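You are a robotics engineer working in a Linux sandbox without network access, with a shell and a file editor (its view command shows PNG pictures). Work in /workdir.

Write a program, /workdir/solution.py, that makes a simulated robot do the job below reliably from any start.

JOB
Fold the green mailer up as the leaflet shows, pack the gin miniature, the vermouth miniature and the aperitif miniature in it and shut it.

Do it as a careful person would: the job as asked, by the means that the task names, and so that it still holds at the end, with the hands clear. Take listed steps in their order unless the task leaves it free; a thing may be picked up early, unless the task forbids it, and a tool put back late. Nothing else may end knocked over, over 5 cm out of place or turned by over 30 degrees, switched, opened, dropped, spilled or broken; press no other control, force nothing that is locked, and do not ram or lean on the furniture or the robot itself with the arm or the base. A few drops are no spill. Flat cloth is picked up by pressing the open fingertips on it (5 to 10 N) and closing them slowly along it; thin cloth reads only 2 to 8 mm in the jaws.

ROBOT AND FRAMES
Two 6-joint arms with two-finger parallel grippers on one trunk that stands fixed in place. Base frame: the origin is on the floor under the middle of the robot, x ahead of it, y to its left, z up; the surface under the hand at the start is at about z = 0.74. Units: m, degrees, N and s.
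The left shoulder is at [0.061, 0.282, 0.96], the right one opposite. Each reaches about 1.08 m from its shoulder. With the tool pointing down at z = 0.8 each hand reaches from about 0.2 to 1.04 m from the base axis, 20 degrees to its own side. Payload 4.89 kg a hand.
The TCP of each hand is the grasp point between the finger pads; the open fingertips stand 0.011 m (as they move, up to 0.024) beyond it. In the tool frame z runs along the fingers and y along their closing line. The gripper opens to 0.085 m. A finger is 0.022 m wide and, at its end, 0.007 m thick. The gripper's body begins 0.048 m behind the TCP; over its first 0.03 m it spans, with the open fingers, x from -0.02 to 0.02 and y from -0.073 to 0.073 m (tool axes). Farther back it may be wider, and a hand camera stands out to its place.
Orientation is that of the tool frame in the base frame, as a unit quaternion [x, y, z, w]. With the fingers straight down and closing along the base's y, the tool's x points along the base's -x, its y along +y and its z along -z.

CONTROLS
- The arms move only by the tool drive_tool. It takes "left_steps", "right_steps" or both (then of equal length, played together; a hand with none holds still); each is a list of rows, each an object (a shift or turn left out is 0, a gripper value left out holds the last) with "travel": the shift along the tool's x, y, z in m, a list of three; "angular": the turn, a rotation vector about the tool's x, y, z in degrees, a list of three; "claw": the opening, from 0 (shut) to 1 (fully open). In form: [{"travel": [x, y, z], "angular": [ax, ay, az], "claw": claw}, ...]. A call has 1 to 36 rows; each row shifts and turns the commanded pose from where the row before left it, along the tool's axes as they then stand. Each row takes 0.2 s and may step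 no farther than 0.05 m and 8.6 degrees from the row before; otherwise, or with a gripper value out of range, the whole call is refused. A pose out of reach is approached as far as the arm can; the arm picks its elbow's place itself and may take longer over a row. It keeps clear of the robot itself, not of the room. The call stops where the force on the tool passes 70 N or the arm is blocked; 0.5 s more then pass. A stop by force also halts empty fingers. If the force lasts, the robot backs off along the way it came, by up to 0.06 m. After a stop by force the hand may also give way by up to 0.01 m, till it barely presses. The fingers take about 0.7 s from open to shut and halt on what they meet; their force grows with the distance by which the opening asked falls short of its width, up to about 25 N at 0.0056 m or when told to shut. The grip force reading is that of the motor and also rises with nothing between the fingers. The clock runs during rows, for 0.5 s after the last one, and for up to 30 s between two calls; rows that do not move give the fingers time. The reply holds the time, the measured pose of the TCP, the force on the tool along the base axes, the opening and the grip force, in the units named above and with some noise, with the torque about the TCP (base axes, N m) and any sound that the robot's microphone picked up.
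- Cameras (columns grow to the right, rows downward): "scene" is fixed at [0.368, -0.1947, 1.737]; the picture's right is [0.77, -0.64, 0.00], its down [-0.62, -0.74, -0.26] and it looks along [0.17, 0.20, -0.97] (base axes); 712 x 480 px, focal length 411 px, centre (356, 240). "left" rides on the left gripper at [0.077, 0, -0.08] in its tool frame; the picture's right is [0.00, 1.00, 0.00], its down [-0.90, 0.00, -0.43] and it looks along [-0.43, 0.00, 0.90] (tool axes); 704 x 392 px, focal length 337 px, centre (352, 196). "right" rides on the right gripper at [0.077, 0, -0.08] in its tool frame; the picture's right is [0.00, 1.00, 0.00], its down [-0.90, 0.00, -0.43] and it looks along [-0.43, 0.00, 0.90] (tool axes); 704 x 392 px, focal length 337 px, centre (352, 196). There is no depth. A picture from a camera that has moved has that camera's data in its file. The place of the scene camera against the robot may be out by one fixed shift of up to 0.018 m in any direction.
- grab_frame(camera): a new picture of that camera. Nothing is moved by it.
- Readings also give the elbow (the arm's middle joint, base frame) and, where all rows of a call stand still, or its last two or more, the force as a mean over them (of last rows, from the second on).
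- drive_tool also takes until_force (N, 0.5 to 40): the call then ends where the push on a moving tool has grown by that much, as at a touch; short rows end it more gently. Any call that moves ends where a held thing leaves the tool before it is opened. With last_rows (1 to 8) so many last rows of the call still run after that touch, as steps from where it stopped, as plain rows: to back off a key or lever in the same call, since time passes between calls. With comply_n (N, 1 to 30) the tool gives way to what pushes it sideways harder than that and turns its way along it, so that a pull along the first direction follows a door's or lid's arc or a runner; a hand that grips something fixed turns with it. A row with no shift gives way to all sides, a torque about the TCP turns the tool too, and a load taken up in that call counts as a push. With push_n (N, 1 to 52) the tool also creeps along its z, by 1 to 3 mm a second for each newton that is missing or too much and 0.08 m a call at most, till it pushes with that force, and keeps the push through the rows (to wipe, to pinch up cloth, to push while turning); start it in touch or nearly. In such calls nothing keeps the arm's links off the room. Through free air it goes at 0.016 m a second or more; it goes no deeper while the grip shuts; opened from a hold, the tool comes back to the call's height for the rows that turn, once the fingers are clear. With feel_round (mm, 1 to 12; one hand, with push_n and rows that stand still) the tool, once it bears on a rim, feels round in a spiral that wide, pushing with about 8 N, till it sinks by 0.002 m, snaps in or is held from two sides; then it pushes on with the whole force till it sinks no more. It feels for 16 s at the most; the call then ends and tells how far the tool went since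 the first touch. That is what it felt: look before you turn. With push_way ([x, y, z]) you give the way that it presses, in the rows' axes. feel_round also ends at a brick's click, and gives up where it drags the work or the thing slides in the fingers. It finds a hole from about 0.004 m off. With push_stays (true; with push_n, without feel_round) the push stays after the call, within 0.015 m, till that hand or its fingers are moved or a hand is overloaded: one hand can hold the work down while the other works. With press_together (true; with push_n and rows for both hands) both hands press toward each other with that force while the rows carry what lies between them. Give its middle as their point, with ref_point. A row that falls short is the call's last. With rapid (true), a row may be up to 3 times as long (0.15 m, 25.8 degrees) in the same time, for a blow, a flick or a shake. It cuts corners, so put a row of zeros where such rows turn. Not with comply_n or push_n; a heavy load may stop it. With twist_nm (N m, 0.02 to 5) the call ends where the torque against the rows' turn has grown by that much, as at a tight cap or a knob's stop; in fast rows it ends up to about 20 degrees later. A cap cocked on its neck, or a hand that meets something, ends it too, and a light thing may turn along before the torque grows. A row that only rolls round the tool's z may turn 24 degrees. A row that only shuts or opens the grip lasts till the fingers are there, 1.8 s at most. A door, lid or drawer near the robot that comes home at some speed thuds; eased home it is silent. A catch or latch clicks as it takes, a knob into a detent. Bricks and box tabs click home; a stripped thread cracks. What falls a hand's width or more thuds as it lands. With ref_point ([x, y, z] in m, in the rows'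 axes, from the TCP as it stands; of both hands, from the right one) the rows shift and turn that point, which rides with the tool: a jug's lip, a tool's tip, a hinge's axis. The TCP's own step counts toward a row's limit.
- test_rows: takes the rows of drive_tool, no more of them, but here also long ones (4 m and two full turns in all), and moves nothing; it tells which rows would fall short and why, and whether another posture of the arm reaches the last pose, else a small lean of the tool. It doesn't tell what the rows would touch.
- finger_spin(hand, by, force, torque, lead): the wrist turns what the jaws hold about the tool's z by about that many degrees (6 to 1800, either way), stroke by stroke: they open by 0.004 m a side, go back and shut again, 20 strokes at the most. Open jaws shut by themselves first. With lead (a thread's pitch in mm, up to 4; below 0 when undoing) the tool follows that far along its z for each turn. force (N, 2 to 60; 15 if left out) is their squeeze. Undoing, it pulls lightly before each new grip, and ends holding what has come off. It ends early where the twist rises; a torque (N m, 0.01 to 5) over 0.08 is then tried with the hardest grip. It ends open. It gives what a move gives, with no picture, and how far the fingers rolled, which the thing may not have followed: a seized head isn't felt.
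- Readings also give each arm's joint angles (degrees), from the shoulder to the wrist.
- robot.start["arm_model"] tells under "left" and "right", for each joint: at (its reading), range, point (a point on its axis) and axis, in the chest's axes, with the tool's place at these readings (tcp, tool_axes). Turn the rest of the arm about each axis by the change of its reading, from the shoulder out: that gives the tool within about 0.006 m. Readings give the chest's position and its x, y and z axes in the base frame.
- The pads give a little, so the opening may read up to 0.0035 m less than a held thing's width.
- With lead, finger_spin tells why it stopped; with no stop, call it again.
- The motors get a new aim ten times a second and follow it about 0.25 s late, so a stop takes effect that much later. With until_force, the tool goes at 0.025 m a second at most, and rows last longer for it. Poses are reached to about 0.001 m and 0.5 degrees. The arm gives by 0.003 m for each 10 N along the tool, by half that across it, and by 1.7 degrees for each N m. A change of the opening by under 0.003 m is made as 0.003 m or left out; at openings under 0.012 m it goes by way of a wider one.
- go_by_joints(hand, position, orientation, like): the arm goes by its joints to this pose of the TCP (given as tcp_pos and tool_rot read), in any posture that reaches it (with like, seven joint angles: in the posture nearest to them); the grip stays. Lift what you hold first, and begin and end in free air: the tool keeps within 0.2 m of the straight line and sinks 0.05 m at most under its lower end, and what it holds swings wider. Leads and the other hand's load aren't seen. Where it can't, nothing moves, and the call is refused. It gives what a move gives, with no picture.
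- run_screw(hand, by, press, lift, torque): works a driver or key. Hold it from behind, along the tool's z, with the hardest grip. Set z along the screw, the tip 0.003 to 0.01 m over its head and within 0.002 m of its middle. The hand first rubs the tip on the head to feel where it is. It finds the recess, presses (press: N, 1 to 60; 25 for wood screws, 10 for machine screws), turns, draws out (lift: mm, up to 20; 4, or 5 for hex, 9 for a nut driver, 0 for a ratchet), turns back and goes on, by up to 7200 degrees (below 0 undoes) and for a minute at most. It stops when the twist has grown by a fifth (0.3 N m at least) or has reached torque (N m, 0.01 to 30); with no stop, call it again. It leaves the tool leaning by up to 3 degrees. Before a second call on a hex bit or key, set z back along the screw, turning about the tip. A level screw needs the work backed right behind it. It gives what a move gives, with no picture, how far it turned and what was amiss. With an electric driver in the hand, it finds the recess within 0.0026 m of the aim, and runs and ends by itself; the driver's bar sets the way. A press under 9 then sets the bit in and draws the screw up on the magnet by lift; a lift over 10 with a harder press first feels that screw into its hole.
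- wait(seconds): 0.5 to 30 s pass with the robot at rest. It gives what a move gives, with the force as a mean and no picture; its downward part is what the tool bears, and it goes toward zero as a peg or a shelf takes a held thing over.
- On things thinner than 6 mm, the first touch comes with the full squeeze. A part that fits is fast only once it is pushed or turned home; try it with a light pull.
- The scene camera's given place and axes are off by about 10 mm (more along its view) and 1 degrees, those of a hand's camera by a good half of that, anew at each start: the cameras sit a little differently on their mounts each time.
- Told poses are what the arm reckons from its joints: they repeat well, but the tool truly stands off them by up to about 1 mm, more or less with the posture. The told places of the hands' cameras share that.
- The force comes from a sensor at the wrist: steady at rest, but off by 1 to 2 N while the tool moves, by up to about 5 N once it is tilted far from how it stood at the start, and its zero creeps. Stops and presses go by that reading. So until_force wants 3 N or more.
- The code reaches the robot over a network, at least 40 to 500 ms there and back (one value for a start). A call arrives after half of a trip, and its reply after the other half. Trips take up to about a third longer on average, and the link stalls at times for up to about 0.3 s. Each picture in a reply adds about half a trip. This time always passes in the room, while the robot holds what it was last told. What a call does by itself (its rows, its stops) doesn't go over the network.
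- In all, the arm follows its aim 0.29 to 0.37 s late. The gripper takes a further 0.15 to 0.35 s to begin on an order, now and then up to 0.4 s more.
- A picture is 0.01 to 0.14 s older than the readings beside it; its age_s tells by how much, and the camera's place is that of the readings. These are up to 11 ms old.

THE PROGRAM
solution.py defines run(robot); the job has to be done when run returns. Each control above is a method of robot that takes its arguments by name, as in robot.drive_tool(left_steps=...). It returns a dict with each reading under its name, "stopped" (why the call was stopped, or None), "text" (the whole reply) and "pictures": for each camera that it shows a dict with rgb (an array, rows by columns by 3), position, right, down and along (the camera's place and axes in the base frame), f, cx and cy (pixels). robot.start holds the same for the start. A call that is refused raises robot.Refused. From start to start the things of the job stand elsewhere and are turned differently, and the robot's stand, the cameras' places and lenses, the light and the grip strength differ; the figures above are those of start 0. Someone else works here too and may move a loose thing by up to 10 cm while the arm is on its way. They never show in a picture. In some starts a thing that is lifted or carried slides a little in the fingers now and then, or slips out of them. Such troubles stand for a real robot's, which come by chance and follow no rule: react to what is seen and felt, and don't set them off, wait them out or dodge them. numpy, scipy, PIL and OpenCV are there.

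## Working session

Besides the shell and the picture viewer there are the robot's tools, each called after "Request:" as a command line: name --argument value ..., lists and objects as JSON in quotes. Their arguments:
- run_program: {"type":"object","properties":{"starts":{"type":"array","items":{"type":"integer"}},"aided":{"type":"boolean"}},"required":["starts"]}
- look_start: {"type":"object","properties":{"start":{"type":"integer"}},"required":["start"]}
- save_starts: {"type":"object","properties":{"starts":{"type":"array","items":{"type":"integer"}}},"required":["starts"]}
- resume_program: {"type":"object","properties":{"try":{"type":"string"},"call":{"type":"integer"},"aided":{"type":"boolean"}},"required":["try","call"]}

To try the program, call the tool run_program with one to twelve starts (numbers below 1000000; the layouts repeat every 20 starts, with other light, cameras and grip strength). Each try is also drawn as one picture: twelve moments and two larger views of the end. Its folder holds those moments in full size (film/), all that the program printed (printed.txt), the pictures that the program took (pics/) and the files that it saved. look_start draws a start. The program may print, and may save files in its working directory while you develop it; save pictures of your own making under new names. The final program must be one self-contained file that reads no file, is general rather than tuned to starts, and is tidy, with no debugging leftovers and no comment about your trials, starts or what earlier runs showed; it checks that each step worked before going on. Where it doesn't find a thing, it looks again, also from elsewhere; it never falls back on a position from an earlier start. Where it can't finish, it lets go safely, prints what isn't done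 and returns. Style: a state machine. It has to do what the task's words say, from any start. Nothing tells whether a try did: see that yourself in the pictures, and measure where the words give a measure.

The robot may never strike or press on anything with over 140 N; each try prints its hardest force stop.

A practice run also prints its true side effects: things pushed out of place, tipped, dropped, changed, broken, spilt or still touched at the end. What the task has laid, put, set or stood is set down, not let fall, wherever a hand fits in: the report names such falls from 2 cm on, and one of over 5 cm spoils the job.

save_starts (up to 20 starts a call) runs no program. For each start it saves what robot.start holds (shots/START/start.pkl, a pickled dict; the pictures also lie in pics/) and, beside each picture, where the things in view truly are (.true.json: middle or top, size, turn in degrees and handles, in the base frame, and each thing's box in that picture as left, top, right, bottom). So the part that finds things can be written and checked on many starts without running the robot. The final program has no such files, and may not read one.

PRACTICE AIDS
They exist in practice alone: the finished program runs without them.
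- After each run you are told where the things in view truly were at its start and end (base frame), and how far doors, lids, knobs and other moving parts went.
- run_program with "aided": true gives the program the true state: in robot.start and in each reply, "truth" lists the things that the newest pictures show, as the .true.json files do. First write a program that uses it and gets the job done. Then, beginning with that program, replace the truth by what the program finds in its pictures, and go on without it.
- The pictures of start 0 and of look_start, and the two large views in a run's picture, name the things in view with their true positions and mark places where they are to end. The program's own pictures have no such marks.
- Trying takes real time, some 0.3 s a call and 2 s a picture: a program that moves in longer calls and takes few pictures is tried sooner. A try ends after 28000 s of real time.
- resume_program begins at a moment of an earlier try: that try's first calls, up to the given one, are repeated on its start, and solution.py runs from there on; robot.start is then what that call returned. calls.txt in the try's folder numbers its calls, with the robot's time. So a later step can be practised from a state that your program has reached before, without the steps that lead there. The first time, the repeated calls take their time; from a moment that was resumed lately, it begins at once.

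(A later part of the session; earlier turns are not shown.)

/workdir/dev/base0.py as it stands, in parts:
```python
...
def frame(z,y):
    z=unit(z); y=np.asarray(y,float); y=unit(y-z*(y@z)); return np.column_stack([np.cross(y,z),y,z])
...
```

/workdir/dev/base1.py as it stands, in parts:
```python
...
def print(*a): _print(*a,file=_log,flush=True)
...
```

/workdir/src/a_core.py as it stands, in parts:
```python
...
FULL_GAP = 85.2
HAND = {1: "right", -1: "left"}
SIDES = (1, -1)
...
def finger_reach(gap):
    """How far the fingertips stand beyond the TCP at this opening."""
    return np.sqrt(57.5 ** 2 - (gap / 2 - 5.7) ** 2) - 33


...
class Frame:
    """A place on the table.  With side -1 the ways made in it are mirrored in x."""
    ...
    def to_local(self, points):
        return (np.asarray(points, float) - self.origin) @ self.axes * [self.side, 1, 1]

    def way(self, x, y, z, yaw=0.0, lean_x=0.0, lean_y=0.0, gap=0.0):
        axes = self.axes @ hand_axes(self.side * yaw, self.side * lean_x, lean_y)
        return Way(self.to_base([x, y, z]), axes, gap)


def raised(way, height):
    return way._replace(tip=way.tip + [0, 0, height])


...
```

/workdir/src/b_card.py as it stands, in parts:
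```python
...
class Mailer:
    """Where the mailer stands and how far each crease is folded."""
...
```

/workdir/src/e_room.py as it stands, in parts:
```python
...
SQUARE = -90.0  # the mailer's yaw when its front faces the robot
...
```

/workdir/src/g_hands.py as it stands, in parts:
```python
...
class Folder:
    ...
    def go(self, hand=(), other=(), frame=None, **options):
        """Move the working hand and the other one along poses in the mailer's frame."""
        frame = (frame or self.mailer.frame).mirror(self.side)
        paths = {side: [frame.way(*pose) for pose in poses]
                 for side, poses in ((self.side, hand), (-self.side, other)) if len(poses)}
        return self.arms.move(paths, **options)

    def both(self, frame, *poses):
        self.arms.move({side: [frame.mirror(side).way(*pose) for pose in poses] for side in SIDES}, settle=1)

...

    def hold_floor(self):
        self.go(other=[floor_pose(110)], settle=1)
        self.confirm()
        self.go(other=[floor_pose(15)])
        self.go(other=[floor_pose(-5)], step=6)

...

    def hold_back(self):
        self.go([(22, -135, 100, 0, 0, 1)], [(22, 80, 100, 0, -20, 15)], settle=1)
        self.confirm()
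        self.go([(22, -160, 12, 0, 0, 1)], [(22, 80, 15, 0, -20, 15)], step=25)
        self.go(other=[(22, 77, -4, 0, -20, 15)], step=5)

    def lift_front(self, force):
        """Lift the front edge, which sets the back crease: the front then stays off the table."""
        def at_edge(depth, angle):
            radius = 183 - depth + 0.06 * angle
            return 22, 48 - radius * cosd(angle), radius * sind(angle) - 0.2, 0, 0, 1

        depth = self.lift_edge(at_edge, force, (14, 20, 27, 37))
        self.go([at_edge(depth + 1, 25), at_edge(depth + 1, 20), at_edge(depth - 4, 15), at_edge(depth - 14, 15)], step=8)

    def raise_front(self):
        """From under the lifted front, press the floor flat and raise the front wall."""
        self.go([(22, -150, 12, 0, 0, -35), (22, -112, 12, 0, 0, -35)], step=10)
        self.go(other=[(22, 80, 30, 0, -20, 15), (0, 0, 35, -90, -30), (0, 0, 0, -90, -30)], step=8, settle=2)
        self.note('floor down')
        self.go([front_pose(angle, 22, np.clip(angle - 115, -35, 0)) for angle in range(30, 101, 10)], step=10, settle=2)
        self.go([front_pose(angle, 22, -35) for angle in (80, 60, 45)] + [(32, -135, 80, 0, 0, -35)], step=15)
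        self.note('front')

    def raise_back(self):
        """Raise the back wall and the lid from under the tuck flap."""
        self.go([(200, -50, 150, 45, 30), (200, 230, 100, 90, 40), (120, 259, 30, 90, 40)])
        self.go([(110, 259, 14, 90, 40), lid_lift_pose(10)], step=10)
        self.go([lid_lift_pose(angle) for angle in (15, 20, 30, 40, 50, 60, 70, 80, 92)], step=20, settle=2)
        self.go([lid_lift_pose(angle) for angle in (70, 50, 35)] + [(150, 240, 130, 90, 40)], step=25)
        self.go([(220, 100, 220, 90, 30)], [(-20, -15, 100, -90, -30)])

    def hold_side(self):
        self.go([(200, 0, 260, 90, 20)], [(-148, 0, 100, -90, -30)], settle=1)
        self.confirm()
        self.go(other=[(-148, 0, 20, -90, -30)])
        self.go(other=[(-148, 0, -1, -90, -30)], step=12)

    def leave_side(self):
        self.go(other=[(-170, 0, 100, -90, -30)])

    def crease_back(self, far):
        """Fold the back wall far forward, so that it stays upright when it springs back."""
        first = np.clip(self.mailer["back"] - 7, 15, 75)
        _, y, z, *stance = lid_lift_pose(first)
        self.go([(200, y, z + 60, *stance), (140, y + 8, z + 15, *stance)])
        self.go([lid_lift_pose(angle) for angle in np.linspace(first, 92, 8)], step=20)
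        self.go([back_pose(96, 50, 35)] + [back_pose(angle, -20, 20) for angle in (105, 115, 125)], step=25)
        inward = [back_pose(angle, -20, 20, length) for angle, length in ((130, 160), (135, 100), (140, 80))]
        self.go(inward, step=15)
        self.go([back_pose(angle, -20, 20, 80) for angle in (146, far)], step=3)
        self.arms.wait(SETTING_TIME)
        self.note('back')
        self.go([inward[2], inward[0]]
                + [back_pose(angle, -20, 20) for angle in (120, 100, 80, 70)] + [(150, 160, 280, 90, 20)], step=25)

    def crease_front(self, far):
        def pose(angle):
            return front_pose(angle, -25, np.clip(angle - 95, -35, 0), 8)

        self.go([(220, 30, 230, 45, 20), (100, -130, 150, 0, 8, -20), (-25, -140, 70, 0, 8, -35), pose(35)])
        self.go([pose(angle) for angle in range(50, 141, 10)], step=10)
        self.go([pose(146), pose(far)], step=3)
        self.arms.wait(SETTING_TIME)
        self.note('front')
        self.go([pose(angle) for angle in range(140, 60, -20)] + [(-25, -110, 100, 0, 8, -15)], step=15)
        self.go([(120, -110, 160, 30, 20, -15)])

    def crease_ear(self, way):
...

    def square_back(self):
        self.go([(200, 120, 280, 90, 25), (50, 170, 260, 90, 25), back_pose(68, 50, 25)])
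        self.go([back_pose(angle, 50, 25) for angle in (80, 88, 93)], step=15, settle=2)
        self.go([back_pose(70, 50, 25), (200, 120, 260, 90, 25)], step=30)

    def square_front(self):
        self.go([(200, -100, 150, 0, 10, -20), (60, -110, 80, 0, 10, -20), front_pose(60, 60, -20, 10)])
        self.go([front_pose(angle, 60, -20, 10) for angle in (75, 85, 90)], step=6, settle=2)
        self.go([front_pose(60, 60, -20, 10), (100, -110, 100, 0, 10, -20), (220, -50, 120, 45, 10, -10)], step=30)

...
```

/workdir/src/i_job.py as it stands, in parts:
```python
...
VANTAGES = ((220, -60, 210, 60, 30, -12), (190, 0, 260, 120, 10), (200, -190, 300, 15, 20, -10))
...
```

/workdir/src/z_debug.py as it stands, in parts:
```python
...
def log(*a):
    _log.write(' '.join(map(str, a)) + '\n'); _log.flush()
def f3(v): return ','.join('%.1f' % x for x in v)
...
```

```bash
cd /workdir; dev/L
```

```text
#29 place 725,-17,-156   
#45 place 725,-17,-156   
#61 place 725,-17,-156   
#74 place 642,0,-91   
Setback while raising the front and back walls: the card's edge slipped off the finger
  #88 at r 21.6,-97.0,107.5 F 0.1,-0.3,0.3 | l 22.3,78.5,4.8 F -1.0,1.4,17.0  
#97 walls 641,1,-91   
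#126 walls 646,1,-89 B=37 F=46  
#150 upright 651,2,-87 B=85 F=87 lBE=-10 lFE=-9 rBE=-23 rFE=-9  
#167 ears 651,2,-87 B=76 F=79 rBE=83 rFE=85  
#184 ears 651,2,-87 lBE=84 lFE=85  
#201 square 652,2,-87 B=87 F=87  
#224 sides 652,2,-87 rI=3 rT=18  
#254 sides 653,0,-87 rBE=90 rFE=90 rI=87 rO=90 rT=92 heard: click, click 
#276 sides 654,0,-87   
#299 sides 654,0,-87 B=88  
Setback while rolling the sides in: the card's edge slipped off the finger
  #313 at l 232.0,1.0,31.6 F -0.7,-0.4,-0.6 | r -47.7,-9.2,3.9 F -2.2,-4.7,20.5  
#322 sides 655,0,-87   
#344 sides 655,0,-87 lT=7  
#367 sides 656,0,-87 lI=2 lO=8 lT=11  
#397 sides 657,0,-87 F=89 lBE=90 lFE=90 lI=90 lO=90 lT=90 heard: click, click 
Setback while packing the miniatures: the gin miniature is not where it was
  #400 at l 348.7,-67.7,56.7 F 0.2,-0.2,-2.1 w78 | r -290.9,-19.7,201.6 F 0.2,-0.3,-0.6  
#408 pack 657,0,-87   
#424 pack 657,0,-87   
#444 pack 657,0,-87   g 51,5,13/-180
#464 pack 657,0,-87   g 51,5,13/-180 v -51,4,13/-180
#482 pack 657,0,-87   g 51,5,13/-180 v -51,4,13/-180 a -1,1,13/0
#495 wings 656,-1,-88 rW=91  
#508 wings 654,0,-87 lW=91  
#536 lid 653,0,-88 B=91 L=92 T=88  
END done t=1118 {'move the gin miniature out of the way': 2, 'raise the front and back walls': 2, 'get over its setbacks': 3, 'lift the left side': 5, 'pack the gin miniature': 2}
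```

View /workdir/runs/069_start15/film.png

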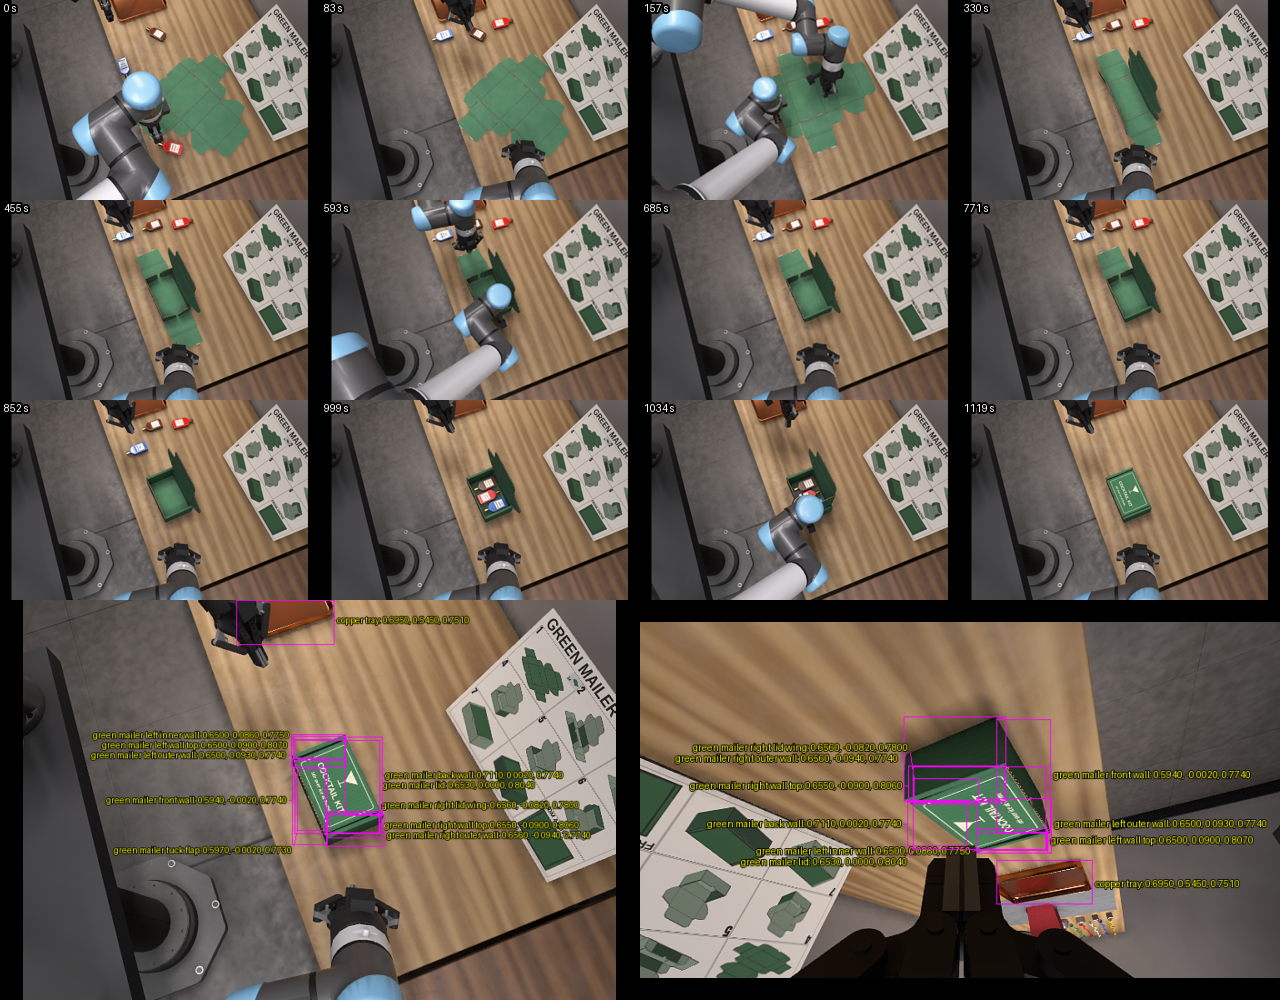

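```bash
cd /workdir; dev/mk
```

```text
(no output)
```

Request:
run_program --starts '[1,3,4]' --aided true

```text
start 1: the program ran to its end; ended at 815 s after 394 calls; force stops 0; side effects: none; picture: runs/070_start1/film.png
truly, at the start (base frame, m): green mailer middle [0.494, 0.161, 0.742], turned -133.0 degrees; gin miniature middle [0.379, 0.333, 0.75], turned 76.0 degrees; green mailer inside top [0.497, 0.158, 0.743], turned -133.0 degrees; vermouth miniature middle [0.711, 0.367, 0.75], turned 73.0 degrees; aperitif miniature middle [0.414, -0.3, 0.75], turned 115.0 degrees; green mailer right lid wing middle [0.553, -0.041, 0.742], turned to -0.0 degrees (shut 90.0, open 0.0); green mailer right back ear middle [0.479, 0.015, 0.742], turned to -0.0 degrees (shut 90.0, open 0.0); green mailer lid middle [0.626, 0.036, 0.742], turned to -0.0 degrees (shut 90.0, open 0.0); green mailer tuck flap middle [0.688, -0.023, 0.741], turned to 0.0 degrees (shut 90.0, open 0.0); green mailer back wall middle [0.56, 0.098, 0.742], turned to 0.0 degrees (shut 90.0, open 0.0); green mailer right outer wall middle [0.407, 0.07, 0.742], turned to 0.0 degrees (shut 90.0, open 0.0); green mailer right wall top middle [0.383, 0.044, 0.742], turned to -0.0 degrees (shut 90.0, open 0.0); green mailer left inner wall middle [0.629, 0.304, 0.742], turned to -0.0 degrees (shut 90.0, open 0.0); green mailer right inner wall middle [0.358, 0.018, 0.742], turned to -0.0 degrees (shut 90.0, open 0.0); green mailer left lid wing middle [0.699, 0.113, 0.742], turned to -0.0 degrees (shut 90.0, open 0.0); green mailer left wall top middle [0.605, 0.279, 0.742], turned to -0.0 degrees (shut 90.0, open 0.0)
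truly, at the end (base frame, m): green mailer middle [0.461, 0.004, 0.741], turned -85.0 degrees; gin miniature middle [0.471, -0.046, 0.753], turned 95.0 degrees; green mailer inside top [0.465, 0.005, 0.743], turned -85.0 degrees; vermouth miniature middle [0.461, 0.056, 0.753], turned 95.0 degrees; aperitif miniature middle [0.459, 0.004, 0.753], turned -85.0 degrees; green mailer left lid wing middle [0.467, 0.087, 0.851], turned to 89.4 degrees (shut 90.0, open 0.0); green mailer right lid wing middle [0.48, -0.076, 0.851], turned to 90.9 degrees (shut 90.0, open 0.0); green mailer left wall top middle [0.453, 0.094, 0.806], turned to 91.8 degrees (shut 90.0, open 0.0); green mailer right wall top middle [0.468, -0.086, 0.806], turned to 92.7 degrees (shut 90.0, open 0.0); green mailer tuck flap middle [0.462, 0.004, 0.939], turned to 1.3 degrees (shut 90.0, open 0.0); green mailer left outer wall middle [0.453, 0.097, 0.774], turned to 89.6 degrees (shut 90.0, open 0.0); green mailer right front ear middle [0.436, -0.088, 0.772], turned to 89.5 degrees (shut 90.0, open 0.0); green mailer right outer wall middle [0.468, -0.089, 0.774], turned to 89.6 degrees (shut 90.0, open 0.0); green mailer left inner wall middle [0.454, 0.09, 0.774], turned to 87.5 degrees (shut 90.0, open 0.0); green mailer right inner wall middle [0.467, -0.082, 0.774], turned to 86.6 degrees (shut 90.0, open 0.0); green mailer lid middle [0.496, 0.007, 0.86], turned to 21.5 degrees (shut 90.0, open 0.0)
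truly, parts that move: green mailer right lid wing turns from 90 (shut) to 0 (open) degrees: -0 at the start, -0 to 172 on the way, 90.9 at the end; green mailer right back ear turns from 90 (shut) to 0 (open) degrees: -0 at the start, -27.8 to 163.9 on the way, 89.5 at the end; green mailer lid turns from 90 (shut) to 0 (open) degrees: -0 at the start, -4.3 to 42.8 on the way, 21.5 at the end; green mailer tuck flap turns from 90 (shut) to 0 (open) degrees: 0 at the start, 0 to 3.1 on the way, 1.3 at the end; green mailer back wall turns from 90 (shut) to 0 (open) degrees: 0 at the start, 0 to 148.1 on the way, 91.2 at the end; green mailer right outer wall turns from 90 (shut) to 0 (open) degrees: 0 at the start, 0 to 90.1 on the way, 89.6 at the end; green mailer right wall top turns from 90 (shut) to 0 (open) degrees: -0 at the start, -0 to 98.3 on the way, 92.7 at the end; green mailer left inner wall turns from 90 (shut) to 0 (open) degrees: -0 at the start, -0 to 109.2 on the way, 87.5 at the end

start 3: the program ran to its end; ended at 789 s after 378 calls; force stops 0; side effects: none; picture: runs/070_start3/film.png
truly, at the start (base frame, m): green mailer middle [0.505, -0.021, 0.742], turned -110.0 degrees; gin miniature middle [0.519, 0.224, 0.752], turned -88.0 degrees; green mailer inside top [0.509, -0.022, 0.743], turned -110.0 degrees; vermouth miniature middle [0.743, 0.168, 0.75], turned -28.0 degrees; aperitif miniature middle [0.635, -0.398, 0.75], turned 66.0 degrees; green mailer left inner wall middle [0.573, 0.164, 0.742], turned to -0.0 degrees (shut 90.0, open 0.0); green mailer left wall top middle [0.561, 0.131, 0.742], turned to -0.0 degrees (shut 90.0, open 0.0); green mailer left outer wall middle [0.549, 0.097, 0.742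], turned to 0.0 degrees (shut 90.0, open 0.0); green mailer left front ear middle [0.46, 0.119, 0.741], turned to -0.0 degrees (shut 90.0, open 0.0); green mailer right back ear middle [0.55, -0.161, 0.742], turned to -0.0 degrees (shut 90.0, open 0.0); green mailer right lid wing middle [0.64, -0.183, 0.742], turned to -0.0 degrees (shut 90.0, open 0.0); green mailer left back ear middle [0.63, 0.057, 0.742], turned to -0.0 degrees (shut 90.0, open 0.0); green mailer right inner wall middle [0.438, -0.206, 0.742], turned to -0.0 degrees (shut 90.0, open 0.0); green mailer right wall top middle [0.45, -0.173, 0.742], turned to -0.0 degrees (shut 90.0, open 0.0); copper tray middle [0.595, 0.445, 0.751], turned -90.0 degrees; green mailer right outer wall middle [0.462, -0.139, 0.742], turned to -0.0 degrees (shut 90.0, open 0.0)
truly, at the end (base frame, m): green mailer right wall top middle [0.557, -0.089, 0.806], turned to 93.0 degrees (shut 90.0, open 0.0); green mailer left wall top middle [0.553, 0.091, 0.806], turned to 93.0 degrees (shut 90.0, open 0.0); green mailer right outer wall middle [0.557, -0.093, 0.774], turned to 89.6 degrees (shut 90.0, open 0.0); green mailer left outer wall middle [0.553, 0.094, 0.774], turned to 89.6 degrees (shut 90.0, open 0.0); green mailer right lid wing middle [0.558, -0.081, 0.78], turned to 90.0 degrees (shut 90.0, open 0.0); green mailer left lid wing middle [0.554, 0.082, 0.78], turned to 90.9 degrees (shut 90.0, open 0.0); green mailer right inner wall middle [0.557, -0.086, 0.774], turned to 86.4 degrees (shut 90.0, open 0.0); green mailer left inner wall middle [0.553, 0.087, 0.774], turned to 86.4 degrees (shut 90.0, open 0.0); green mailer lid middle [0.556, 0.001, 0.804], turned to 91.5 degrees (shut 90.0, open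 0.0); green mailer front wall middle [0.496, 0.0, 0.774], turned to 89.6 degrees (shut 90.0, open 0.0); green mailer tuck flap middle [0.499, 0.0, 0.773], turned to 88.1 degrees (shut 90.0, open 0.0); green mailer back wall middle [0.614, 0.002, 0.774], turned to 90.8 degrees (shut 90.0, open 0.0); copper tray middle [0.595, 0.445, 0.751], turned -90.0 degrees
truly, parts that move: green mailer left inner wall turns from 90 (shut) to 0 (open) degrees: -0 at the start, -0 to 99.2 on the way, 86.4 at the end; green mailer left wall top turns from 90 (shut) to 0 (open) degrees: -0 at the start, -0 to 99.4 on the way, 93 at the end; green mailer left outer wall turns from 90 (shut) to 0 (open) degrees: 0 at the start, -0.1 to 90.4 on the way, 89.6 at the end; green mailer left front ear turns from 90 (shut) to 0 (open) degrees: -0 at the start, -24.2 to 163.2 on the way, 89.5 at the end; green mailer right back ear turns from 90 (shut) to 0 (open) degrees: -0 at the start, -25.4 to 160.1 on the way, 89.5 at the end; green mailer right lid wing turns from 90 (shut) to 0 (open) degrees: -0 at the start, -0 to 171.4 on the way, 90 at the end; green mailer left back ear turns from 90 (shut) to 0 (open) degrees: -0 at the start, -25.4 to 160.2 on the way, 89.5 at the end; green mailer right inner wall turns from 90 (shut) to 0 (open) degrees: -0 at the start, -0 to 109.8 on the way, 86.4 at the end

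start 4: the program ran to its end; ended at 886 s after 464 calls; force stops 0; side effects: none; picture: runs/070_start4/film.png
truly, at the start (base frame, m): green mailer middle [0.572, 0.037, 0.742], turned 39.0 degrees; gin miniature middle [0.445, 0.37, 0.75], turned 98.0 degrees; green mailer inside top [0.57, 0.04, 0.743], turned 39.0 degrees; vermouth miniature middle [0.657, 0.295, 0.75], turned 10.0 degrees; aperitif miniature middle [0.556, -0.213, 0.75], turned 114.0 degrees; green mailer left front ear middle [0.538, -0.107, 0.742], turned to -0.0 degrees (shut 90.0, open 0.0); green mailer left outer wall middle [0.474, -0.043, 0.742], turned to 0.0 degrees (shut 90.0, open 0.0); green mailer left wall top middle [0.446, -0.065, 0.742], turned to -0.0 degrees (shut 90.0, open 0.0); green mailer front wall middle [0.629, -0.034, 0.742], turned to -0.0 degrees (shut 90.0, open 0.0); green mailer left inner wall middle [0.419, -0.087, 0.742], turned to -0.0 degrees (shut 90.0, open 0.0); green mailer left back ear middle [0.425, 0.034, 0.742], turned to -0.0 degrees (shut 90.0, open 0.0); green mailer back wall middle [0.514, 0.108, 0.742], turned to 0.0 degrees (shut 90.0, open 0.0); green mailer right front ear middle [0.719, 0.04, 0.742], turned to -0.0 degrees (shut 90.0, open 0.0); green mailer right outer wall middle [0.67, 0.116, 0.742], turned to 0.0 degrees (shut 90.0, open 0.0); copper tray middle [0.545, 0.595, 0.751], turned -90.0 degrees; green mailer right lid wing middle [0.54, 0.245, 0.742], turned to -0.0 degrees (shut 90.0, open 0.0)
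truly, at the end (base frame, m): green mailer left wall top middle [0.5, 0.092, 0.806], turned to 92.9 degrees (shut 90.0, open 0.0); green mailer right wall top middle [0.507, -0.088, 0.806], turned to 93.4 degrees (shut 90.0, open 0.0); green mailer left outer wall middle [0.5, 0.095, 0.774], turned to 89.6 degrees (shut 90.0, open 0.0); green mailer right outer wall middle [0.507, -0.092, 0.774], turned to 89.6 degrees (shut 90.0, open 0.0); green mailer left lid wing middle [0.501, 0.084, 0.78], turned to 90.2 degrees (shut 90.0, open 0.0); green mailer right lid wing middle [0.508, -0.08, 0.78], turned to 89.6 degrees (shut 90.0, open 0.0); green mailer left inner wall middle [0.5, 0.088, 0.774], turned to 86.4 degrees (shut 90.0, open 0.0); green mailer right inner wall middle [0.507, -0.085, 0.774], turned to 85.9 degrees (shut 90.0, open 0.0); green mailer lid middle [0.504, 0.002, 0.804], turned to 91.5 degrees (shut 90.0, open 0.0); green mailer front wall middle [0.444, -0.001, 0.774], turned to 89.6 degrees (shut 90.0, open 0.0); green mailer tuck flap middle [0.447, -0.001, 0.773], turned to 88.1 degrees (shut 90.0, open 0.0); green mailer back wall middle [0.562, 0.004, 0.774], turned to 90.8 degrees (shut 90.0, open 0.0); copper tray middle [0.545, 0.595, 0.751], turned -90.0 degrees
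truly, parts that move: green mailer left front ear turns from 90 (shut) to 0 (open) degrees: -0 at the start, -26.2 to 162.1 on the way, 89.5 at the end; green mailer left outer wall turns from 90 (shut) to 0 (open) degrees: 0 at the start, -0.1 to 90.4 on the way, 89.6 at the end; green mailer left wall top turns from 90 (shut) to 0 (open) degrees: -0 at the start, -0 to 99.5 on the way, 92.9 at the end; green mailer front wall turns from 90 (shut) to 0 (open) degrees: -0 at the start, -0 to 147.4 on the way, 89.6 at the end; green mailer left inner wall turns from 90 (shut) to 0 (open) degrees: -0 at the start, -0 to 109.1 on the way, 86.4 at the end; green mailer left back ear turns from 90 (shut) to 0 (open) degrees: -0 at the start, -21.6 to 162.2 on the way, 89.5 at the end; green mailer back wall turns from 90 (shut) to 0 (open) degrees: 0 at the start, 0 to 145.5 on the way, 90.8 at the end; green mailer right front ear turns from 90 (shut) to 0 (open) degrees: -0 at the start, -26.2 to 162.7 on the way, 89.5 at the end
```

```bash
cd /workdir; dev/LL 070 200; tail -12 runs/070_start1/log.txt | cut -c1-250; grep -h -E "bear|lifted|first|second|let go|left " runs/070_start*/log.txt | grep -v "l 2[0-9]\.[0-9],[78]\|r 2[0-9]\.[0-9],[78]" | cut -c1-150 | head -60
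```

```text
== 070_start1
#29 place 494,161,-133   
#45 place 494,161,-133   
#58 place 430,41,-101   
#70 place 450,1,-90   
Setback while raising the front and back walls: right hand out of reach, approached as far as the arm can: row 5 (row 5: the arm would meet the robot's body; short by 0.003 m and 2.0 degrees)
#95 walls 451,1,-90   
#114 walls 457,2,-87 B=37  
#138 upright 460,3,-86 F=89 lFE=-14 rBE=-13 rFE=-14  
#155 ears 459,3,-87 F=81 rFE=85  
#172 ears 459,3,-87 F=80 lFE=87  
#189 square 460,3,-87 B=88 F=89  
#211 sides 460,4,-86 rT=17  
#241 sides 461,3,-86  heard: click, click 
#263 sides 462,3,-86 lT=18  
#295 sides 464,3,-86  heard: click, click 
#315 pack 464,3,-86   g 51,5,13/-180
#335 pack 464,3,-86   g 51,5,13/-180 v -52,4,13/-180
#353 pack 464,3,-86   g 51,5,13/-180 v -52,4,13/-180 a -0,-2,13/0
#366 wings 463,3,-86 L=-2 rW=91  
#379 wings 461,4,-86 L=-1 lW=90  
Setback while shutting the lid: right hand out of reach, approached as far as the arm can: row 6 (row 6: the arm would meet the robot's body; short by 0.036 m and 5.0 degrees)
#394 lid 461,4,-85 B=91 L=22 T=1  
DEFEAT could not shut the lid
END lid t=814 {'move the gin miniature out of the way': 1, 'move the aperitif miniature out of the way': 1, 'lay the blank square': 2, 'raise the front and back walls': 2, 'get over its setbacks': 2, 
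== 070_start3
#29 place 505,-21,-110   
#45 place 505,-21,-110   
#57 place 545,0,-90   
#84 walls 550,1,-88 B=37  
#108 upright 554,2,-87 F=87 lFE=-10 rFE=-10  
#125 ears 554,2,-87 F=79 rFE=86  
#142 ears 555,2,-87 F=79 lFE=86  
#159 square 555,2,-87 B=87 F=88  
#181 sides 555,2,-87 rO=-0 rT=18  
#211 sides 555,3,-87  heard: click, click 
#234 sides 556,2,-87 lO=0 lT=18  
#265 sides 557,2,-87 B=89 heard: click, click 
#286 pack 557,2,-87   g 51,5,13/-180
#306 pack 557,2,-87   g 51,5,13/-180 v -50,4,13/-180
#324 pack 557,2,-87   g 51,5,13/-180 v -50,4,13/-180 a -1,-2,13/1
#337 wings 557,1,-88 L=-2 rW=90  
#350 wings 556,1,-87 L=-1 lW=91  
#378 lid 555,1,-89   
END done t=788 {}
== 070_start4
#29 place 572,37,39   
#45 place 572,37,39   
#61 place 572,37,39   
#73 place 573,-42,35   
#85 place 571,-45,32   
#98 place 498,-6,-84   
#110 place 498,-1,-90   
#137 walls 504,-1,-88 B=37  
#161 upright 506,0,-87 F=88 lFE=-11 rFE=-11  
#178 ears 507,0,-88 F=80 rFE=85  
#195 ears 507,0,-87 F=80 lFE=84  
#212 square 507,0,-88 B=86 F=88  
#235 sides 508,0,-88 rO=0 rT=17  
#267 sides 508,0,-88  heard: click, click 
#289 sides 509,0,-88 lO=0 lT=17  
#320 sides 510,1,-87  heard: click, click 
#340 pack 510,1,-87   g 50,3,13/-180
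#360 pack 510,1,-87   g 50,3,13/-180 v -50,3,13/-180
Setback while packing the miniatures: stopped in row 6 (right hand): the held thing left the tool; the commanded pose is now the measured one
#376 pack 510,1,-87   g 50,3,13/-180 v -50,3,13/-180
#392 pack 510,1,-87   g 50,3,13/-180 v -50,3,13/-180
#410 pack 510,1,-87   g 50,3,13/-180 v -50,3,13/-180 a 1,-1,13/0
#423 wings 507,1,-87 L=-0 rW=90  
#436 wings 505,2,-86 L=-1 lW=90  
#464 lid 504,2,-88   
END done t=885 {'move the aperitif miniature out of the way': 2, 'lay the blank square': 4, 'pack the aperitif miniature': 2}
  #348 stowed r -0.1,-30.9,115.2 F -0.3,-0.8,-0.2 w50 | l -291.4,-20.3,199.3 F -0.1,0.1,1.2  
#353 pack 464,3,-86   g 51,5,13/-180 v -52,4,13/-180 a -0,-2,13/0
  #360 wing r 43.7,49.6,108.6 F 0.1,-1.6,-0.5 | l -36.1,-60.1,68.8 F -1.9,-0.5,15.0 L=-4 rW=172 
#366 wings 463,3,-86 L=-2 rW=91  
  #373 wing l 45.5,47.7,107.5 F 1.2,-3.7,1.4 | r -35.4,-58.0,69.2 F -0.7,-2.3,14.5 F=91 L=-4 lW=171 
#379 wings 461,4,-86 L=-1 lW=90  
  #385 45 r -14.7,-64.9,57.0 F -0.8,-0.4,0.2 | l -22.1,-39.8,174.8 F 0.5,1.8,1.4 L=43 T=3 
Setback while shutting the lid: right hand out of reach, approached as far as the arm can: row 6 (row 6: the arm would meet the robot's body; short by 0.036 m and 5.0 degrees)
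  #386 at r 149.5,-103.3,68.4 F -0.9,-0.3,-0.4 | l -22.1,-39.9,174.9 F 0.1,0.9,2.0  
#394 lid 461,4,-85 B=91 L=22 T=1  
DEFEAT could not shut the lid
END lid t=814 {'move the gin miniature out of the way': 1, 'move the aperitif miniature out of the way': 1, 'lay the blank square': 2, 'raise the front and back walls': 2, 'get over its setbacks': 2, 'stand the walls upright': 1, 'fold the right ears
  #199 bear 0.5 missing 4.8 r 239.3,-0.6,-0.3 F 1.8,-0.8,3.0 | l -45.6,-8.9,3.2 F -1.7,-3.5,21.8  
  #200 bear 2.7 missing -0.0 r 239.3,-0.6,-0.3 F 6.8,-1.7,3.3 | l -45.6,-8.9,3.2 F -2.1,-3.2,21.7  
  #201 lifted 6.2 r 238.1,-0.5,14.9 F 6.3,-1.8,0.5 | l -45.7,-8.8,3.2 F -2.3,-3.3,21.6 rI=4 rO=2 rT=4 
  #202 lifted 6.8 r 234.2,-0.2,28.2 F 7.1,-1.0,1.4 | l -45.8,-8.7,3.2 F -2.7,-3.2,21.7 rI=10 rT=10 
  #203 first r 234.2,-0.2,28.2 F 7.1,-1.1,1.4 | l -45.8,-8.6,3.2 F -2.6,-3.1,21.6  
  #204 let go r 243.9,-1.2,0.1 F -0.2,-0.4,0.4 | l -45.8,-8.7,3.2 F -2.5,-3.0,21.6 rI=1 rO=0 rT=1 
  #205 second r 190.4,2.1,80.1 F 1.7,-0.7,-0.1 | l -46.1,-8.1,3.3 F -3.0,-1.7,21.9 rI=15 rO=15 rT=42 
  #206 left r 255.8,3.1,109.1 F 0.3,-0.8,-0.2 | l -46.1,-8.1,3.3 F -2.8,-1.5,21.8 rI=2 
  #251 bear 0.5 missing 4.8 l 239.6,-1.6,-0.7 F 3.4,-0.4,3.0 | r -45.5,-9.4,4.1 F -0.7,-5.3,23.2  
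  #252 bear 2.7 missing 0.1 l 239.5,-1.6,-0.6 F 6.2,0.3,0.3 | r -45.5,-9.3,4.1 F -0.9,-5.7,23.1  
  #253 lifted 8.0 l 237.6,-1.3,14.9 F 8.1,1.0,0.2 | r -45.6,-9.2,4.1 F -1.4,-5.2,23.6 lI=5 lO=2 lT=5 
  #254 lifted 6.8 l 234.4,-1.7,28.3 F 6.7,-0.0,1.2 | r -45.7,-9.2,4.1 F -1.4,-4.9,23.2 lI=10 lT=10 
  #255 first l 234.3,-1.7,28.3 F 6.8,0.2,1.1 | r -45.8,-9.1,4.1 F -1.7,-5.0,23.2  
  #256 let go l 243.7,-1.8,0.6 F 0.2,-0.1,0.2 | r -45.7,-9.0,3.9 F -1.3,-4.6,23.3 lI=1 lO=0 lT=1 
  #257 second l 190.8,-1.9,80.5 F 1.8,0.3,-0.4 | r -45.8,-8.9,3.9 F -1.7,-4.2,22.9 lI=14 lO=14 lT=45 
  #258 left l 256.3,-1.5,109.3 F -0.2,-0.1,-0.4 | r -45.8,-8.8,3.9 F -1.4,-3.7,22.6 lI=-0 
END lid t=814 {'move the gin miniature out of the way': 1, 'move the aperitif miniature out of the way': 1, 'lay the blank square': 2, 'raise the fron
  #169 bear 0.5 missing 3.8 r 239.7,-0.4,-0.6 F 3.9,0.8,2.9 | l -45.1,-6.8,3.4 F -0.1,-2.1,19.8  
  #170 bear 2.2 missing 0.4 r 239.7,-0.4,-0.6 F 7.5,-0.1,3.1 | l -45.2,-6.8,3.4 F 0.0,-1.8,19.7  
  #171 lifted 7.2 r 238.0,-0.3,14.7 F 7.5,1.0,0.1 | l -45.6,-6.6,3.3 F -1.3,-2.3,19.8 rI=4 rO=2 rT=4 
  #172 lifted 5.8 r 234.5,-0.3,28.4 F 5.9,0.7,1.2 | l -45.6,-6.6,3.3 F -0.8,-2.1,19.8 rI=10 rT=10 
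  #173 first r 234.4,-0.3,28.4 F 6.3,0.9,1.0 | l -45.6,-6.6,3.3 F -1.2,-1.8,19.6  
  #174 let go r 243.5,-0.8,-0.2 F 0.3,-0.0,0.3 | l -45.7,-6.6,3.3 F -0.9,-1.8,19.8 rI=1 rO=0 rT=1 
  #175 second r 190.1,-0.6,80.8 F 1.7,1.1,-0.3 | l -45.9,-6.5,3.2 F -1.6,-2.0,19.7 rI=15 rO=15 rT=44 
  #176 left r 255.1,-1.0,108.5 F 0.3,-0.1,-0.3 | l -45.9,-6.5,3.2 F -1.6,-1.4,19.3 rI=2 
  #221 bear 0.5 missing 5.4 l 239.7,0.9,-0.3 F 0.4,0.4,0.7 | r -44.1,-9.5,3.5 F -1.8,-4.1,22.4  
  #222 bear 3.0 missing 0.9 l 238.9,1.0,-0.9 F 5.2,1.3,1.5 | r -44.1,-9.4,3.5 F -2.2,-4.0,22.6  
  #223 bear 3.6 missing -1.1 l 238.8,1.0,-0.7 F 6.8,1.3,0.4 | r -44.2,-9.4,3.4 F -2.4,-3.8,22.6  
  #224 lifted 6.2 l 237.1,1.4,15.6 F 6.4,1.2,1.1 | r -44.3,-9.3,3.4 F -2.6,-3.6,22.5 lI=4 lO=3 lT=5 
  #225 lifted 5.2 l 233.5,1.2,28.7 F 5.3,1.6,1.4 | r -44.4,-9.2,3.4 F -2.5,-3.6,22.3 lI=10 lT=11 
  #226 first l 233.4,1.2,28.7 F 5.3,1.5,1.3 | r -44.4,-9.2,3.4 F -2.6,-3.5,22.5  
  #227 let go l 243.1,1.0,0.5 F -0.1,-0.0,0.8 | r -44.5,-8.8,3.2 F -2.3,-3.0,22.4 lI=1 lO=0 lT=1 
  #228 second l 190.2,0.6,79.8 F 1.6,0.1,0.7 | r -44.5,-8.7,3.2 F -2.4,-3.0,22.3 lI=14 lO=14 lT=46 
  #229 left l 255.5,0.8,109.3 F -0.1,-0.2,0.5 | r -44.5,-8.7,3.2 F -2.3,-2.6,22.3 lI=2 
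  #222 bear 0.5 missing 5.0 r 240.3,1.1,-0.3 F 1.7,-0.3,2.6 | l -44.7,-6.8,3.8 F -1.2,-3.7,24.1  
  #223 bear 2.8 missing 2.8 r 239.4,1.1,-0.3 F 4.5,-0.1,3.4 | l -44.7,-6.7,3.8 F -1.6,-3.4,23.9  
  #224 bear 4.0 missing 0.0 r 239.4,1.1,-0.3 F 7.1,-0.2,3.2 | l -44.7,-6.7,3.8 F -1.6,-3.5,24.0  
  #225 lifted 6.3 r 237.9,1.2,15.5 F 6.0,-0.0,-0.3 | l -44.8,-6.6,3.8 F -1.9,-3.4,24.2 rI=5 rO=2 rT=5 
  #226 lifted 6.0 r 234.0,0.9,29.1 F 5.7,0.4,1.3 | l -44.8,-6.6,3.8 F -2.1,-3.3,23.9 rI=10 rT=11 
  #227 first r 234.0,0.9,29.1 F 5.7,0.3,1.3 | l -44.9,-6.5,3.8 F -2.1,-3.1,23.9  
  #228 let go r 243.4,0.9,0.9 F -0.4,-0.3,0.3 | l -44.9,-6.5,3.8 F -1.9,-2.9,24.0 rI=1 rT=1 
  #229 second r 190.4,0.1,79.8 F 0.7,-1.1,-0.7 | l -44.9,-6.3,3.8 F -2.1,-2.8,23.8 rI=15 rO=16 rT=42 
  #230 left r 256.1,0.5,109.9 F 0.3,-0.4,0.1 | l -44.9,-6.2,3.8 F -1.7,-2.7,23.7 rI=2 
  #277 bear 0.5 missing 5.4 l 239.4,-0.1,-0.4 F 1.6,0.5,2.6 | r -44.9,-8.6,4.0 F -1.9,-4.2,22.7  
  #278 bear 2.9 missing -0.2 l 239.3,-0.1,-0.3 F 7.7,0.1,3.3 | r -44.9,-8.6,4.0 F -2.2,-3.9,22.5  
  #279 lifted 7.1 l 237.8,0.3,14.9 F 6.9,0.9,0.0 | r -45.1,-8.4,4.0 F -2.4,-3.7,22.8 lI=5 lO=2 lT=5 
  #280 lifted 6.5 l 234.3,0.0,28.4 F 6.3,1.1,0.2 | r -45.1,-8.4,4.0 F -2.7,-3.9,22.6 lI=10 lT=10 
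  #281 first l 234.3,0.0,28.4 F 5.8,1.0,0.3 | r -45.1,-8.4,4.0 F -2.7,-3.7,22.8  
  #282 let go l 243.2,0.1,1.1 F -0.3,0.8,0.5 | r -45.2,-8.4,4.0 F -2.4,-3.4,22.6 lI=1 lO=0 lT=1 
  #283 second l 190.2,-0.1,80.1 F 1.3,0.1,-0.1 | r -45.3,-8.3,4.0 F -2.5,-3.1,22.5 lI=15 lO=15 lT=43 
  #284 left l 255.1,0.0,108.6 F -0.4,0.4,-0.4 | r -45.3,-8.2,4.0 F -2.3,-3.0,22.4 lI=2 
Setback while packing the miniatures: stopped in row 6 (right hand): the held thing left the tool; the commanded pose is now the measured one
```

```bash
cd /workdir; sed -n '/^#360/,/^#410/p' runs/070_start4/log.txt | cut -c1-200; sed -n '361,378p' runs/070_start4/calls.txt | cut -c1-200; cat runs/070_start4/printed.txt | head; python3 - <<'EOF'
import pickle,numpy as np
f=open('/workdir/runs/070_start4/sets.pkl','rb')
while True:
    try: x=pickle.load(f)
    except EOFError: break
    if 355<x['n']<415: t=x['truth']['aperitif miniature']; print(x['n'],x['tag'],{k:t[k] for k in t if k in('centre','yaw','tilt')})
EOF
```

```text
#360 pack 510,1,-87   g 50,3,13/-180 v -50,3,13/-180
Setback while packing the miniatures: stopped in row 6 (right hand): the held thing left the tool; the commanded pose is now the measured one
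  #367 at r 270.0,249.3,95.3 F 0.5,-0.4,-0.2 w34 | l -289.9,-20.1,199.2 F 1.0,1.8,1.2  
#376 pack 510,1,-87   g 50,3,13/-180 v -50,3,13/-180
  #383 picked aperitif r 264.7,225.3,44.5 F -0.1,-0.1,-1.0 w44 | l -523.4,-62.5,290.0 F 0.4,0.8,0.3  
  #384 carried r 260.8,219.5,44.1 F 0.1,-0.1,-0.6 w44 | l -523.4,-62.5,290.0 F 0.6,0.9,0.4  
  #386 down r 261.1,219.8,7.3 F -0.3,0.2,1.0 w44 | l -523.4,-62.5,290.0 F 0.6,1.0,0.3  
#392 pack 510,1,-87   g 50,3,13/-180 v -50,3,13/-180
  #399 picked aperitif r 259.6,198.4,95.4 F -0.4,-0.3,-1.4 w44 | l -290.1,-20.3,199.9 F 1.2,1.9,1.1  
  #401 carried r 1.4,-33.1,86.0 F -0.0,-0.8,-1.1 w44 | l -290.2,-20.4,199.9 F 0.9,1.5,1.3  
  #403 down r 1.9,-32.7,14.3 F -0.4,-0.4,-1.0 w44 | l -290.1,-20.3,199.9 F 1.0,1.3,1.5  
  #405 stowed r -0.3,-31.3,115.1 F -0.5,-0.1,-0.2 w50 | l -290.0,-20.3,199.9 F 0.9,1.5,1.4  
#410 pack 510,1,-87   g 50,3,13/-180 v -50,3,13/-180 a 1,-1,13/0
361 697.0 s drive_tool
362 699.8 s drive_tool
363 699.9 s grab_frame
364 701.0 s drive_tool
365 702.7 s drive_tool
366 704.8 s drive_tool
367 706.4 s drive_tool
368 708.1 s drive_tool
369 709.5 s drive_tool
370 712.8 s drive_tool
371 715.0 s drive_tool
372 716.1 s wait
373 718.4 s drive_tool
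374 718.4 s grab_frame
375 718.5 s grab_frame
376 718.5 s grab_frame
377 722.4 s drive_tool
378 727.4 s drive_tool
360 pack {'centre': [0.804, -0.256, 0.75], 'yaw': -90.0, 'tilt': 0}
376 pack {'centre': [0.755, -0.259, 0.75], 'yaw': -144.0, 'tilt': 0}
392 pack {'centre': [0.753, -0.248, 0.75], 'yaw': -90.0, 'tilt': 0}
410 pack {'centre': [0.509, 0.0, 0.753], 'yaw': -87.0, 'tilt': 0}
414 confirm {'centre': [0.509, 0.0, 0.753], 'yaw': -87.0, 'tilt': 0}
```

```bash
cd /workdir; cat > /tmp/e.py <<'EOF'

def experiment(J):
    A = J.arms; R = J.spy.r
    J.both(Frame(520, 0, SQUARE), VANTAGES[0]); home = dict(A.aim); cur = {'name': ''}
    def rows(ways):
        out = []
        for a, b in zip(ways, ways[1:]):
            pa, pb = (w.tip - w.axes[:, 2] * finger_reach(w.gap) for w in (a, b))
            out.append({'travel': (a.axes.T @ (pb - pa) / 1000).tolist(), 'angular': Rotation.from_matrix(a.axes.T @ b.axes).as_rotvec(True).tolist(), 'claw': b.gap / FULL_GAP})
        return out
    def move(paths, **k):
        n = max(map(len, paths.values())); full = {}
        for s in SIDES:
            p = list(paths.get(s, [])) or [A.aim[s]]
            full[s] = [home[s], raised(A.aim[s], 0)] + p + [p[-1]] * (n - len(p)); A.aim[s] = p[-1]
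        try:
            t = R.test_rows(**{HAND[s] + '_steps': rows(full[s]) for s in SIDES})['text']
        except Exception as e: t = 'EXC ' + str(e)
        if 'short by' in t or 'EXC' in t or not cur.get('shown'):
            cur['shown'] = 1; log(cur['name'], [f3(J.mailer.frame.to_local(paths[s][-1].tip)) for s in paths], t[:420].replace('\n', ' / '))
    A.move = move; A.wait = lambda s: None; J.confirm = lambda: None; J.note = lambda *a: None
    def lift_edge(pose_at, force, angles): J.go([pose_at(-6, 2)] + [pose_at(3, a) for a in (0, 3, 7, *angles)], step=20); return 3
    J.lift_edge = lift_edge
    for x, y, yaw in ((445, 0, -90),):
        fr = Frame(x, y, yaw); J.goal = fr; J.mailer = Mailer(fr, {'back': 35})
        def vant(): J.both(Frame(max(x, 500), y, -90), VANTAGES[0])
        seq = []
        for s in (1,): seq += [('hold_back', s, J.hold_back), ('lift_front', s, lambda: J.lift_front(7)), ('raise_front', s, J.raise_front), ('raise_back', s, J.raise_back), ('vant', 1, vant)]
        for s in (1,): seq += [('hold_side', s, J.hold_side), ('crease_back', s, lambda: J.crease_back(153)), ('crease_front', s, lambda: J.crease_front(154)), ('leave_side', s, J.leave_side), ('vant', 1, vant)]
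        for s in (1,): seq += [('hold_floor', s, J.hold_floor), ('ear+', s, lambda: J.crease_ear(1)), ('ear-', s, lambda: J.crease_ear(-1)), ('leave', s, J.leave_floor), ('vant', 1, vant)]
        seq += [('hold_floor', 1, J.hold_floor), ('square_back', 1, J.square_back), ('square_front', 1, J.square_front), ('leave', 1, J.leave_floor), ('vant', 1, vant)]
        for s in (1,): seq += [('wing', s, J.crease_wing), ('vant', 1, vant)]
        seq += [('lid', 1, J.shut_lid), ('vant', 1, vant)]
        for name, s, f in seq: cur['name'] = name; J.side = s; f()
    # map of the body
    for yaw, lx, ly, z in ((0, 0, -35, 12), (0, 0, -30, 12), (0, 0, -25, 12), (0, 15, -35, 12), (0, 0, -35, 70), (90, 15, -40, 56), (90, 15, -30, 56), (90, 20, -20, 70), (0, 0, 0, 12)):
        out = []
        for lx0 in (0, 50, 100, 150, 200, 250):
            F = Frame(0, 0, SQUARE); lo, hi = 120, 480
            for _ in range(6):
                mid = (lo + hi) / 2
                t = R.test_rows(right_steps=rows([home[1], F.way(lx0, 520, z, yaw, lx, ly), F.way(lx0, mid, z, yaw, lx, ly)]))['text']
                lo, hi = (mid, hi) if 'short by' in t else (lo, mid)
            out.append('%.0f' % hi)
        log((yaw, lx, ly, z), out)
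EOF
dev/mk -e /tmp/e.py
```

```text
(no output)
```

Request:
run_program --starts '[1]' --aided true

```text
start 1: the program ran to its end; ended at 75 s after 408 calls; force stops 0; side effects: none; picture: runs/071_start1/film.png
truly, at the start (base frame, m): green mailer middle [0.494, 0.161, 0.742], turned -133.0 degrees; gin miniature middle [0.379, 0.333, 0.75], turned 76.0 degrees; green mailer inside top [0.497, 0.158, 0.743], turned -133.0 degrees; vermouth miniature middle [0.711, 0.367, 0.75], turned 73.0 degrees; aperitif miniature middle [0.414, -0.3, 0.75], turned 115.0 degrees; green mailer right lid wing middle [0.553, -0.041, 0.742], turned to -0.0 degrees (shut 90.0, open 0.0); green mailer right back ear middle [0.479, 0.015, 0.742], turned to -0.0 degrees (shut 90.0, open 0.0); green mailer lid middle [0.626, 0.036, 0.742], turned to -0.0 degrees (shut 90.0, open 0.0); green mailer tuck flap middle [0.688, -0.023, 0.741], turned to 0.0 degrees (shut 90.0, open 0.0); green mailer back wall middle [0.56, 0.098, 0.742], turned to 0.0 degrees (shut 90.0, open 0.0); green mailer right outer wall middle [0.407, 0.07, 0.742], turned to 0.0 degrees (shut 90.0, open 0.0); green mailer right wall top middle [0.383, 0.044, 0.742], turned to -0.0 degrees (shut 90.0, open 0.0); green mailer left inner wall middle [0.629, 0.304, 0.742], turned to -0.0 degrees (shut 90.0, open 0.0); green mailer right inner wall middle [0.358, 0.018, 0.742], turned to -0.0 degrees (shut 90.0, open 0.0); green mailer left lid wing middle [0.699, 0.113, 0.742], turned to -0.0 degrees (shut 90.0, open 0.0); green mailer left wall top middle [0.605, 0.279, 0.742], turned to -0.0 degrees (shut 90.0, open 0.0)
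truly, at the end (base frame, m): green mailer middle [0.494, 0.161, 0.742], turned -133.0 degrees; gin miniature middle [0.379, 0.333, 0.75], turned 76.0 degrees; green mailer inside top [0.497, 0.158, 0.743], turned -133.0 degrees; vermouth miniature middle [0.711, 0.367, 0.75], turned 73.0 degrees; aperitif miniature middle [0.414, -0.3, 0.75], turned 115.0 degrees; green mailer front wall middle [0.428, 0.224, 0.742], turned to -0.0 degrees (shut 90.0, open 0.0); green mailer left front ear middle [0.508, 0.308, 0.742], turned to -0.0 degrees (shut 90.0, open 0.0); green mailer left outer wall middle [0.58, 0.253, 0.742], turned to 0.0 degrees (shut 90.0, open 0.0); green mailer right front ear middle [0.348, 0.139, 0.742], turned to -0.0 degrees (shut 90.0, open 0.0); green mailer left wall top middle [0.605, 0.279, 0.742], turned to -0.0 degrees (shut 90.0, open 0.0); green mailer right outer wall middle [0.407, 0.07, 0.742], turned to 0.0 degrees (shut 90.0, open 0.0); green mailer back wall middle [0.56, 0.098, 0.742], turned to 0.0 degrees (shut 90.0, open 0.0); green mailer left inner wall middle [0.629, 0.304, 0.742], turned to -0.0 degrees (shut 90.0, open 0.0); green mailer left back ear middle [0.639, 0.184, 0.742], turned to -0.0 degrees (shut 90.0, open 0.0); green mailer right wall top middle [0.383, 0.044, 0.742], turned to -0.0 degrees (shut 90.0, open 0.0); green mailer right lid wing middle [0.553, -0.041, 0.742], turned to -0.0 degrees (shut 90.0, open 0.0)
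truly, parts that move: green mailer right lid wing turns from 90 (shut) to 0 (open) degrees: -0 at the start, -0 to -0 on the way, -0 at the end; green mailer right back ear turns from 90 (shut) to 0 (open) degrees: -0 at the start, -0 to -0 on the way, -0 at the end; green mailer lid turns from 90 (shut) to 0 (open) degrees: -0 at the start, -0 to -0 on the way, -0 at the end; green mailer tuck flap turns from 90 (shut) to 0 (open) degrees: 0 at the start, 0 to 0 on the way, 0 at the end; green mailer back wall turns from 90 (shut) to 0 (open) degrees: 0 at the start, 0 to 0 on the way, 0 at the end; green mailer right outer wall turns from 90 (shut) to 0 (open) degrees: 0 at the start, 0 to 0 on the way, 0 at the end; green mailer right wall top turns from 90 (shut) to 0 (open) degrees: -0 at the start, -0 to -0 on the way, -0 at the end; green mailer left inner wall turns from 90 (shut) to 0 (open) degrees: -0 at the start, -0 to -0 on the way, -0 at the end
```

```bash
cd /workdir; cut -c1-420 $(ls -d /workdir/runs/*|tail -1)/log.txt
```

```text
hold_back ['22.0,-135.0,100.0', '22.0,80.0,100.0'] every row is in reach
raise_front ['22.0,-112.0,12.0'] right hand would fall short: row 2 (row 2: the arm would meet the robot's body; short by 0.004 m and 3.0 degrees; another posture of the arm reaches the last pose)
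lid ['250.0,60.0,100.0'] right hand would fall short: row 3, 4 (row 3: the arm would meet the robot's body; short by 0.102 m and 14.0 degrees; another posture of the arm reaches the last pose)
(0, 0, -35, 12) ['311', '311', '311', '311', '356', '412']
(0, 0, -30, 12) ['210', '210', '210', '261', '351', '401']
(0, 0, -25, 12) ['199', '199', '199', '249', '339', '390']
(0, 15, -35, 12) ['317', '317', '317', '368', '418', '452']
(0, 0, -35, 70) ['154', '131', '126', '266', '368', '418']
(90, 15, -40, 56) ['182', '182', '283', '384', '435', '463']
(90, 15, -30, 56) ['182', '182', '289', '368', '412', '441']
(90, 20, -20, 70) ['126', '126', '289', '351', '384', '401']
(0, 0, 0, 12) ['176', '176', '176', '176', '221', '272']
```

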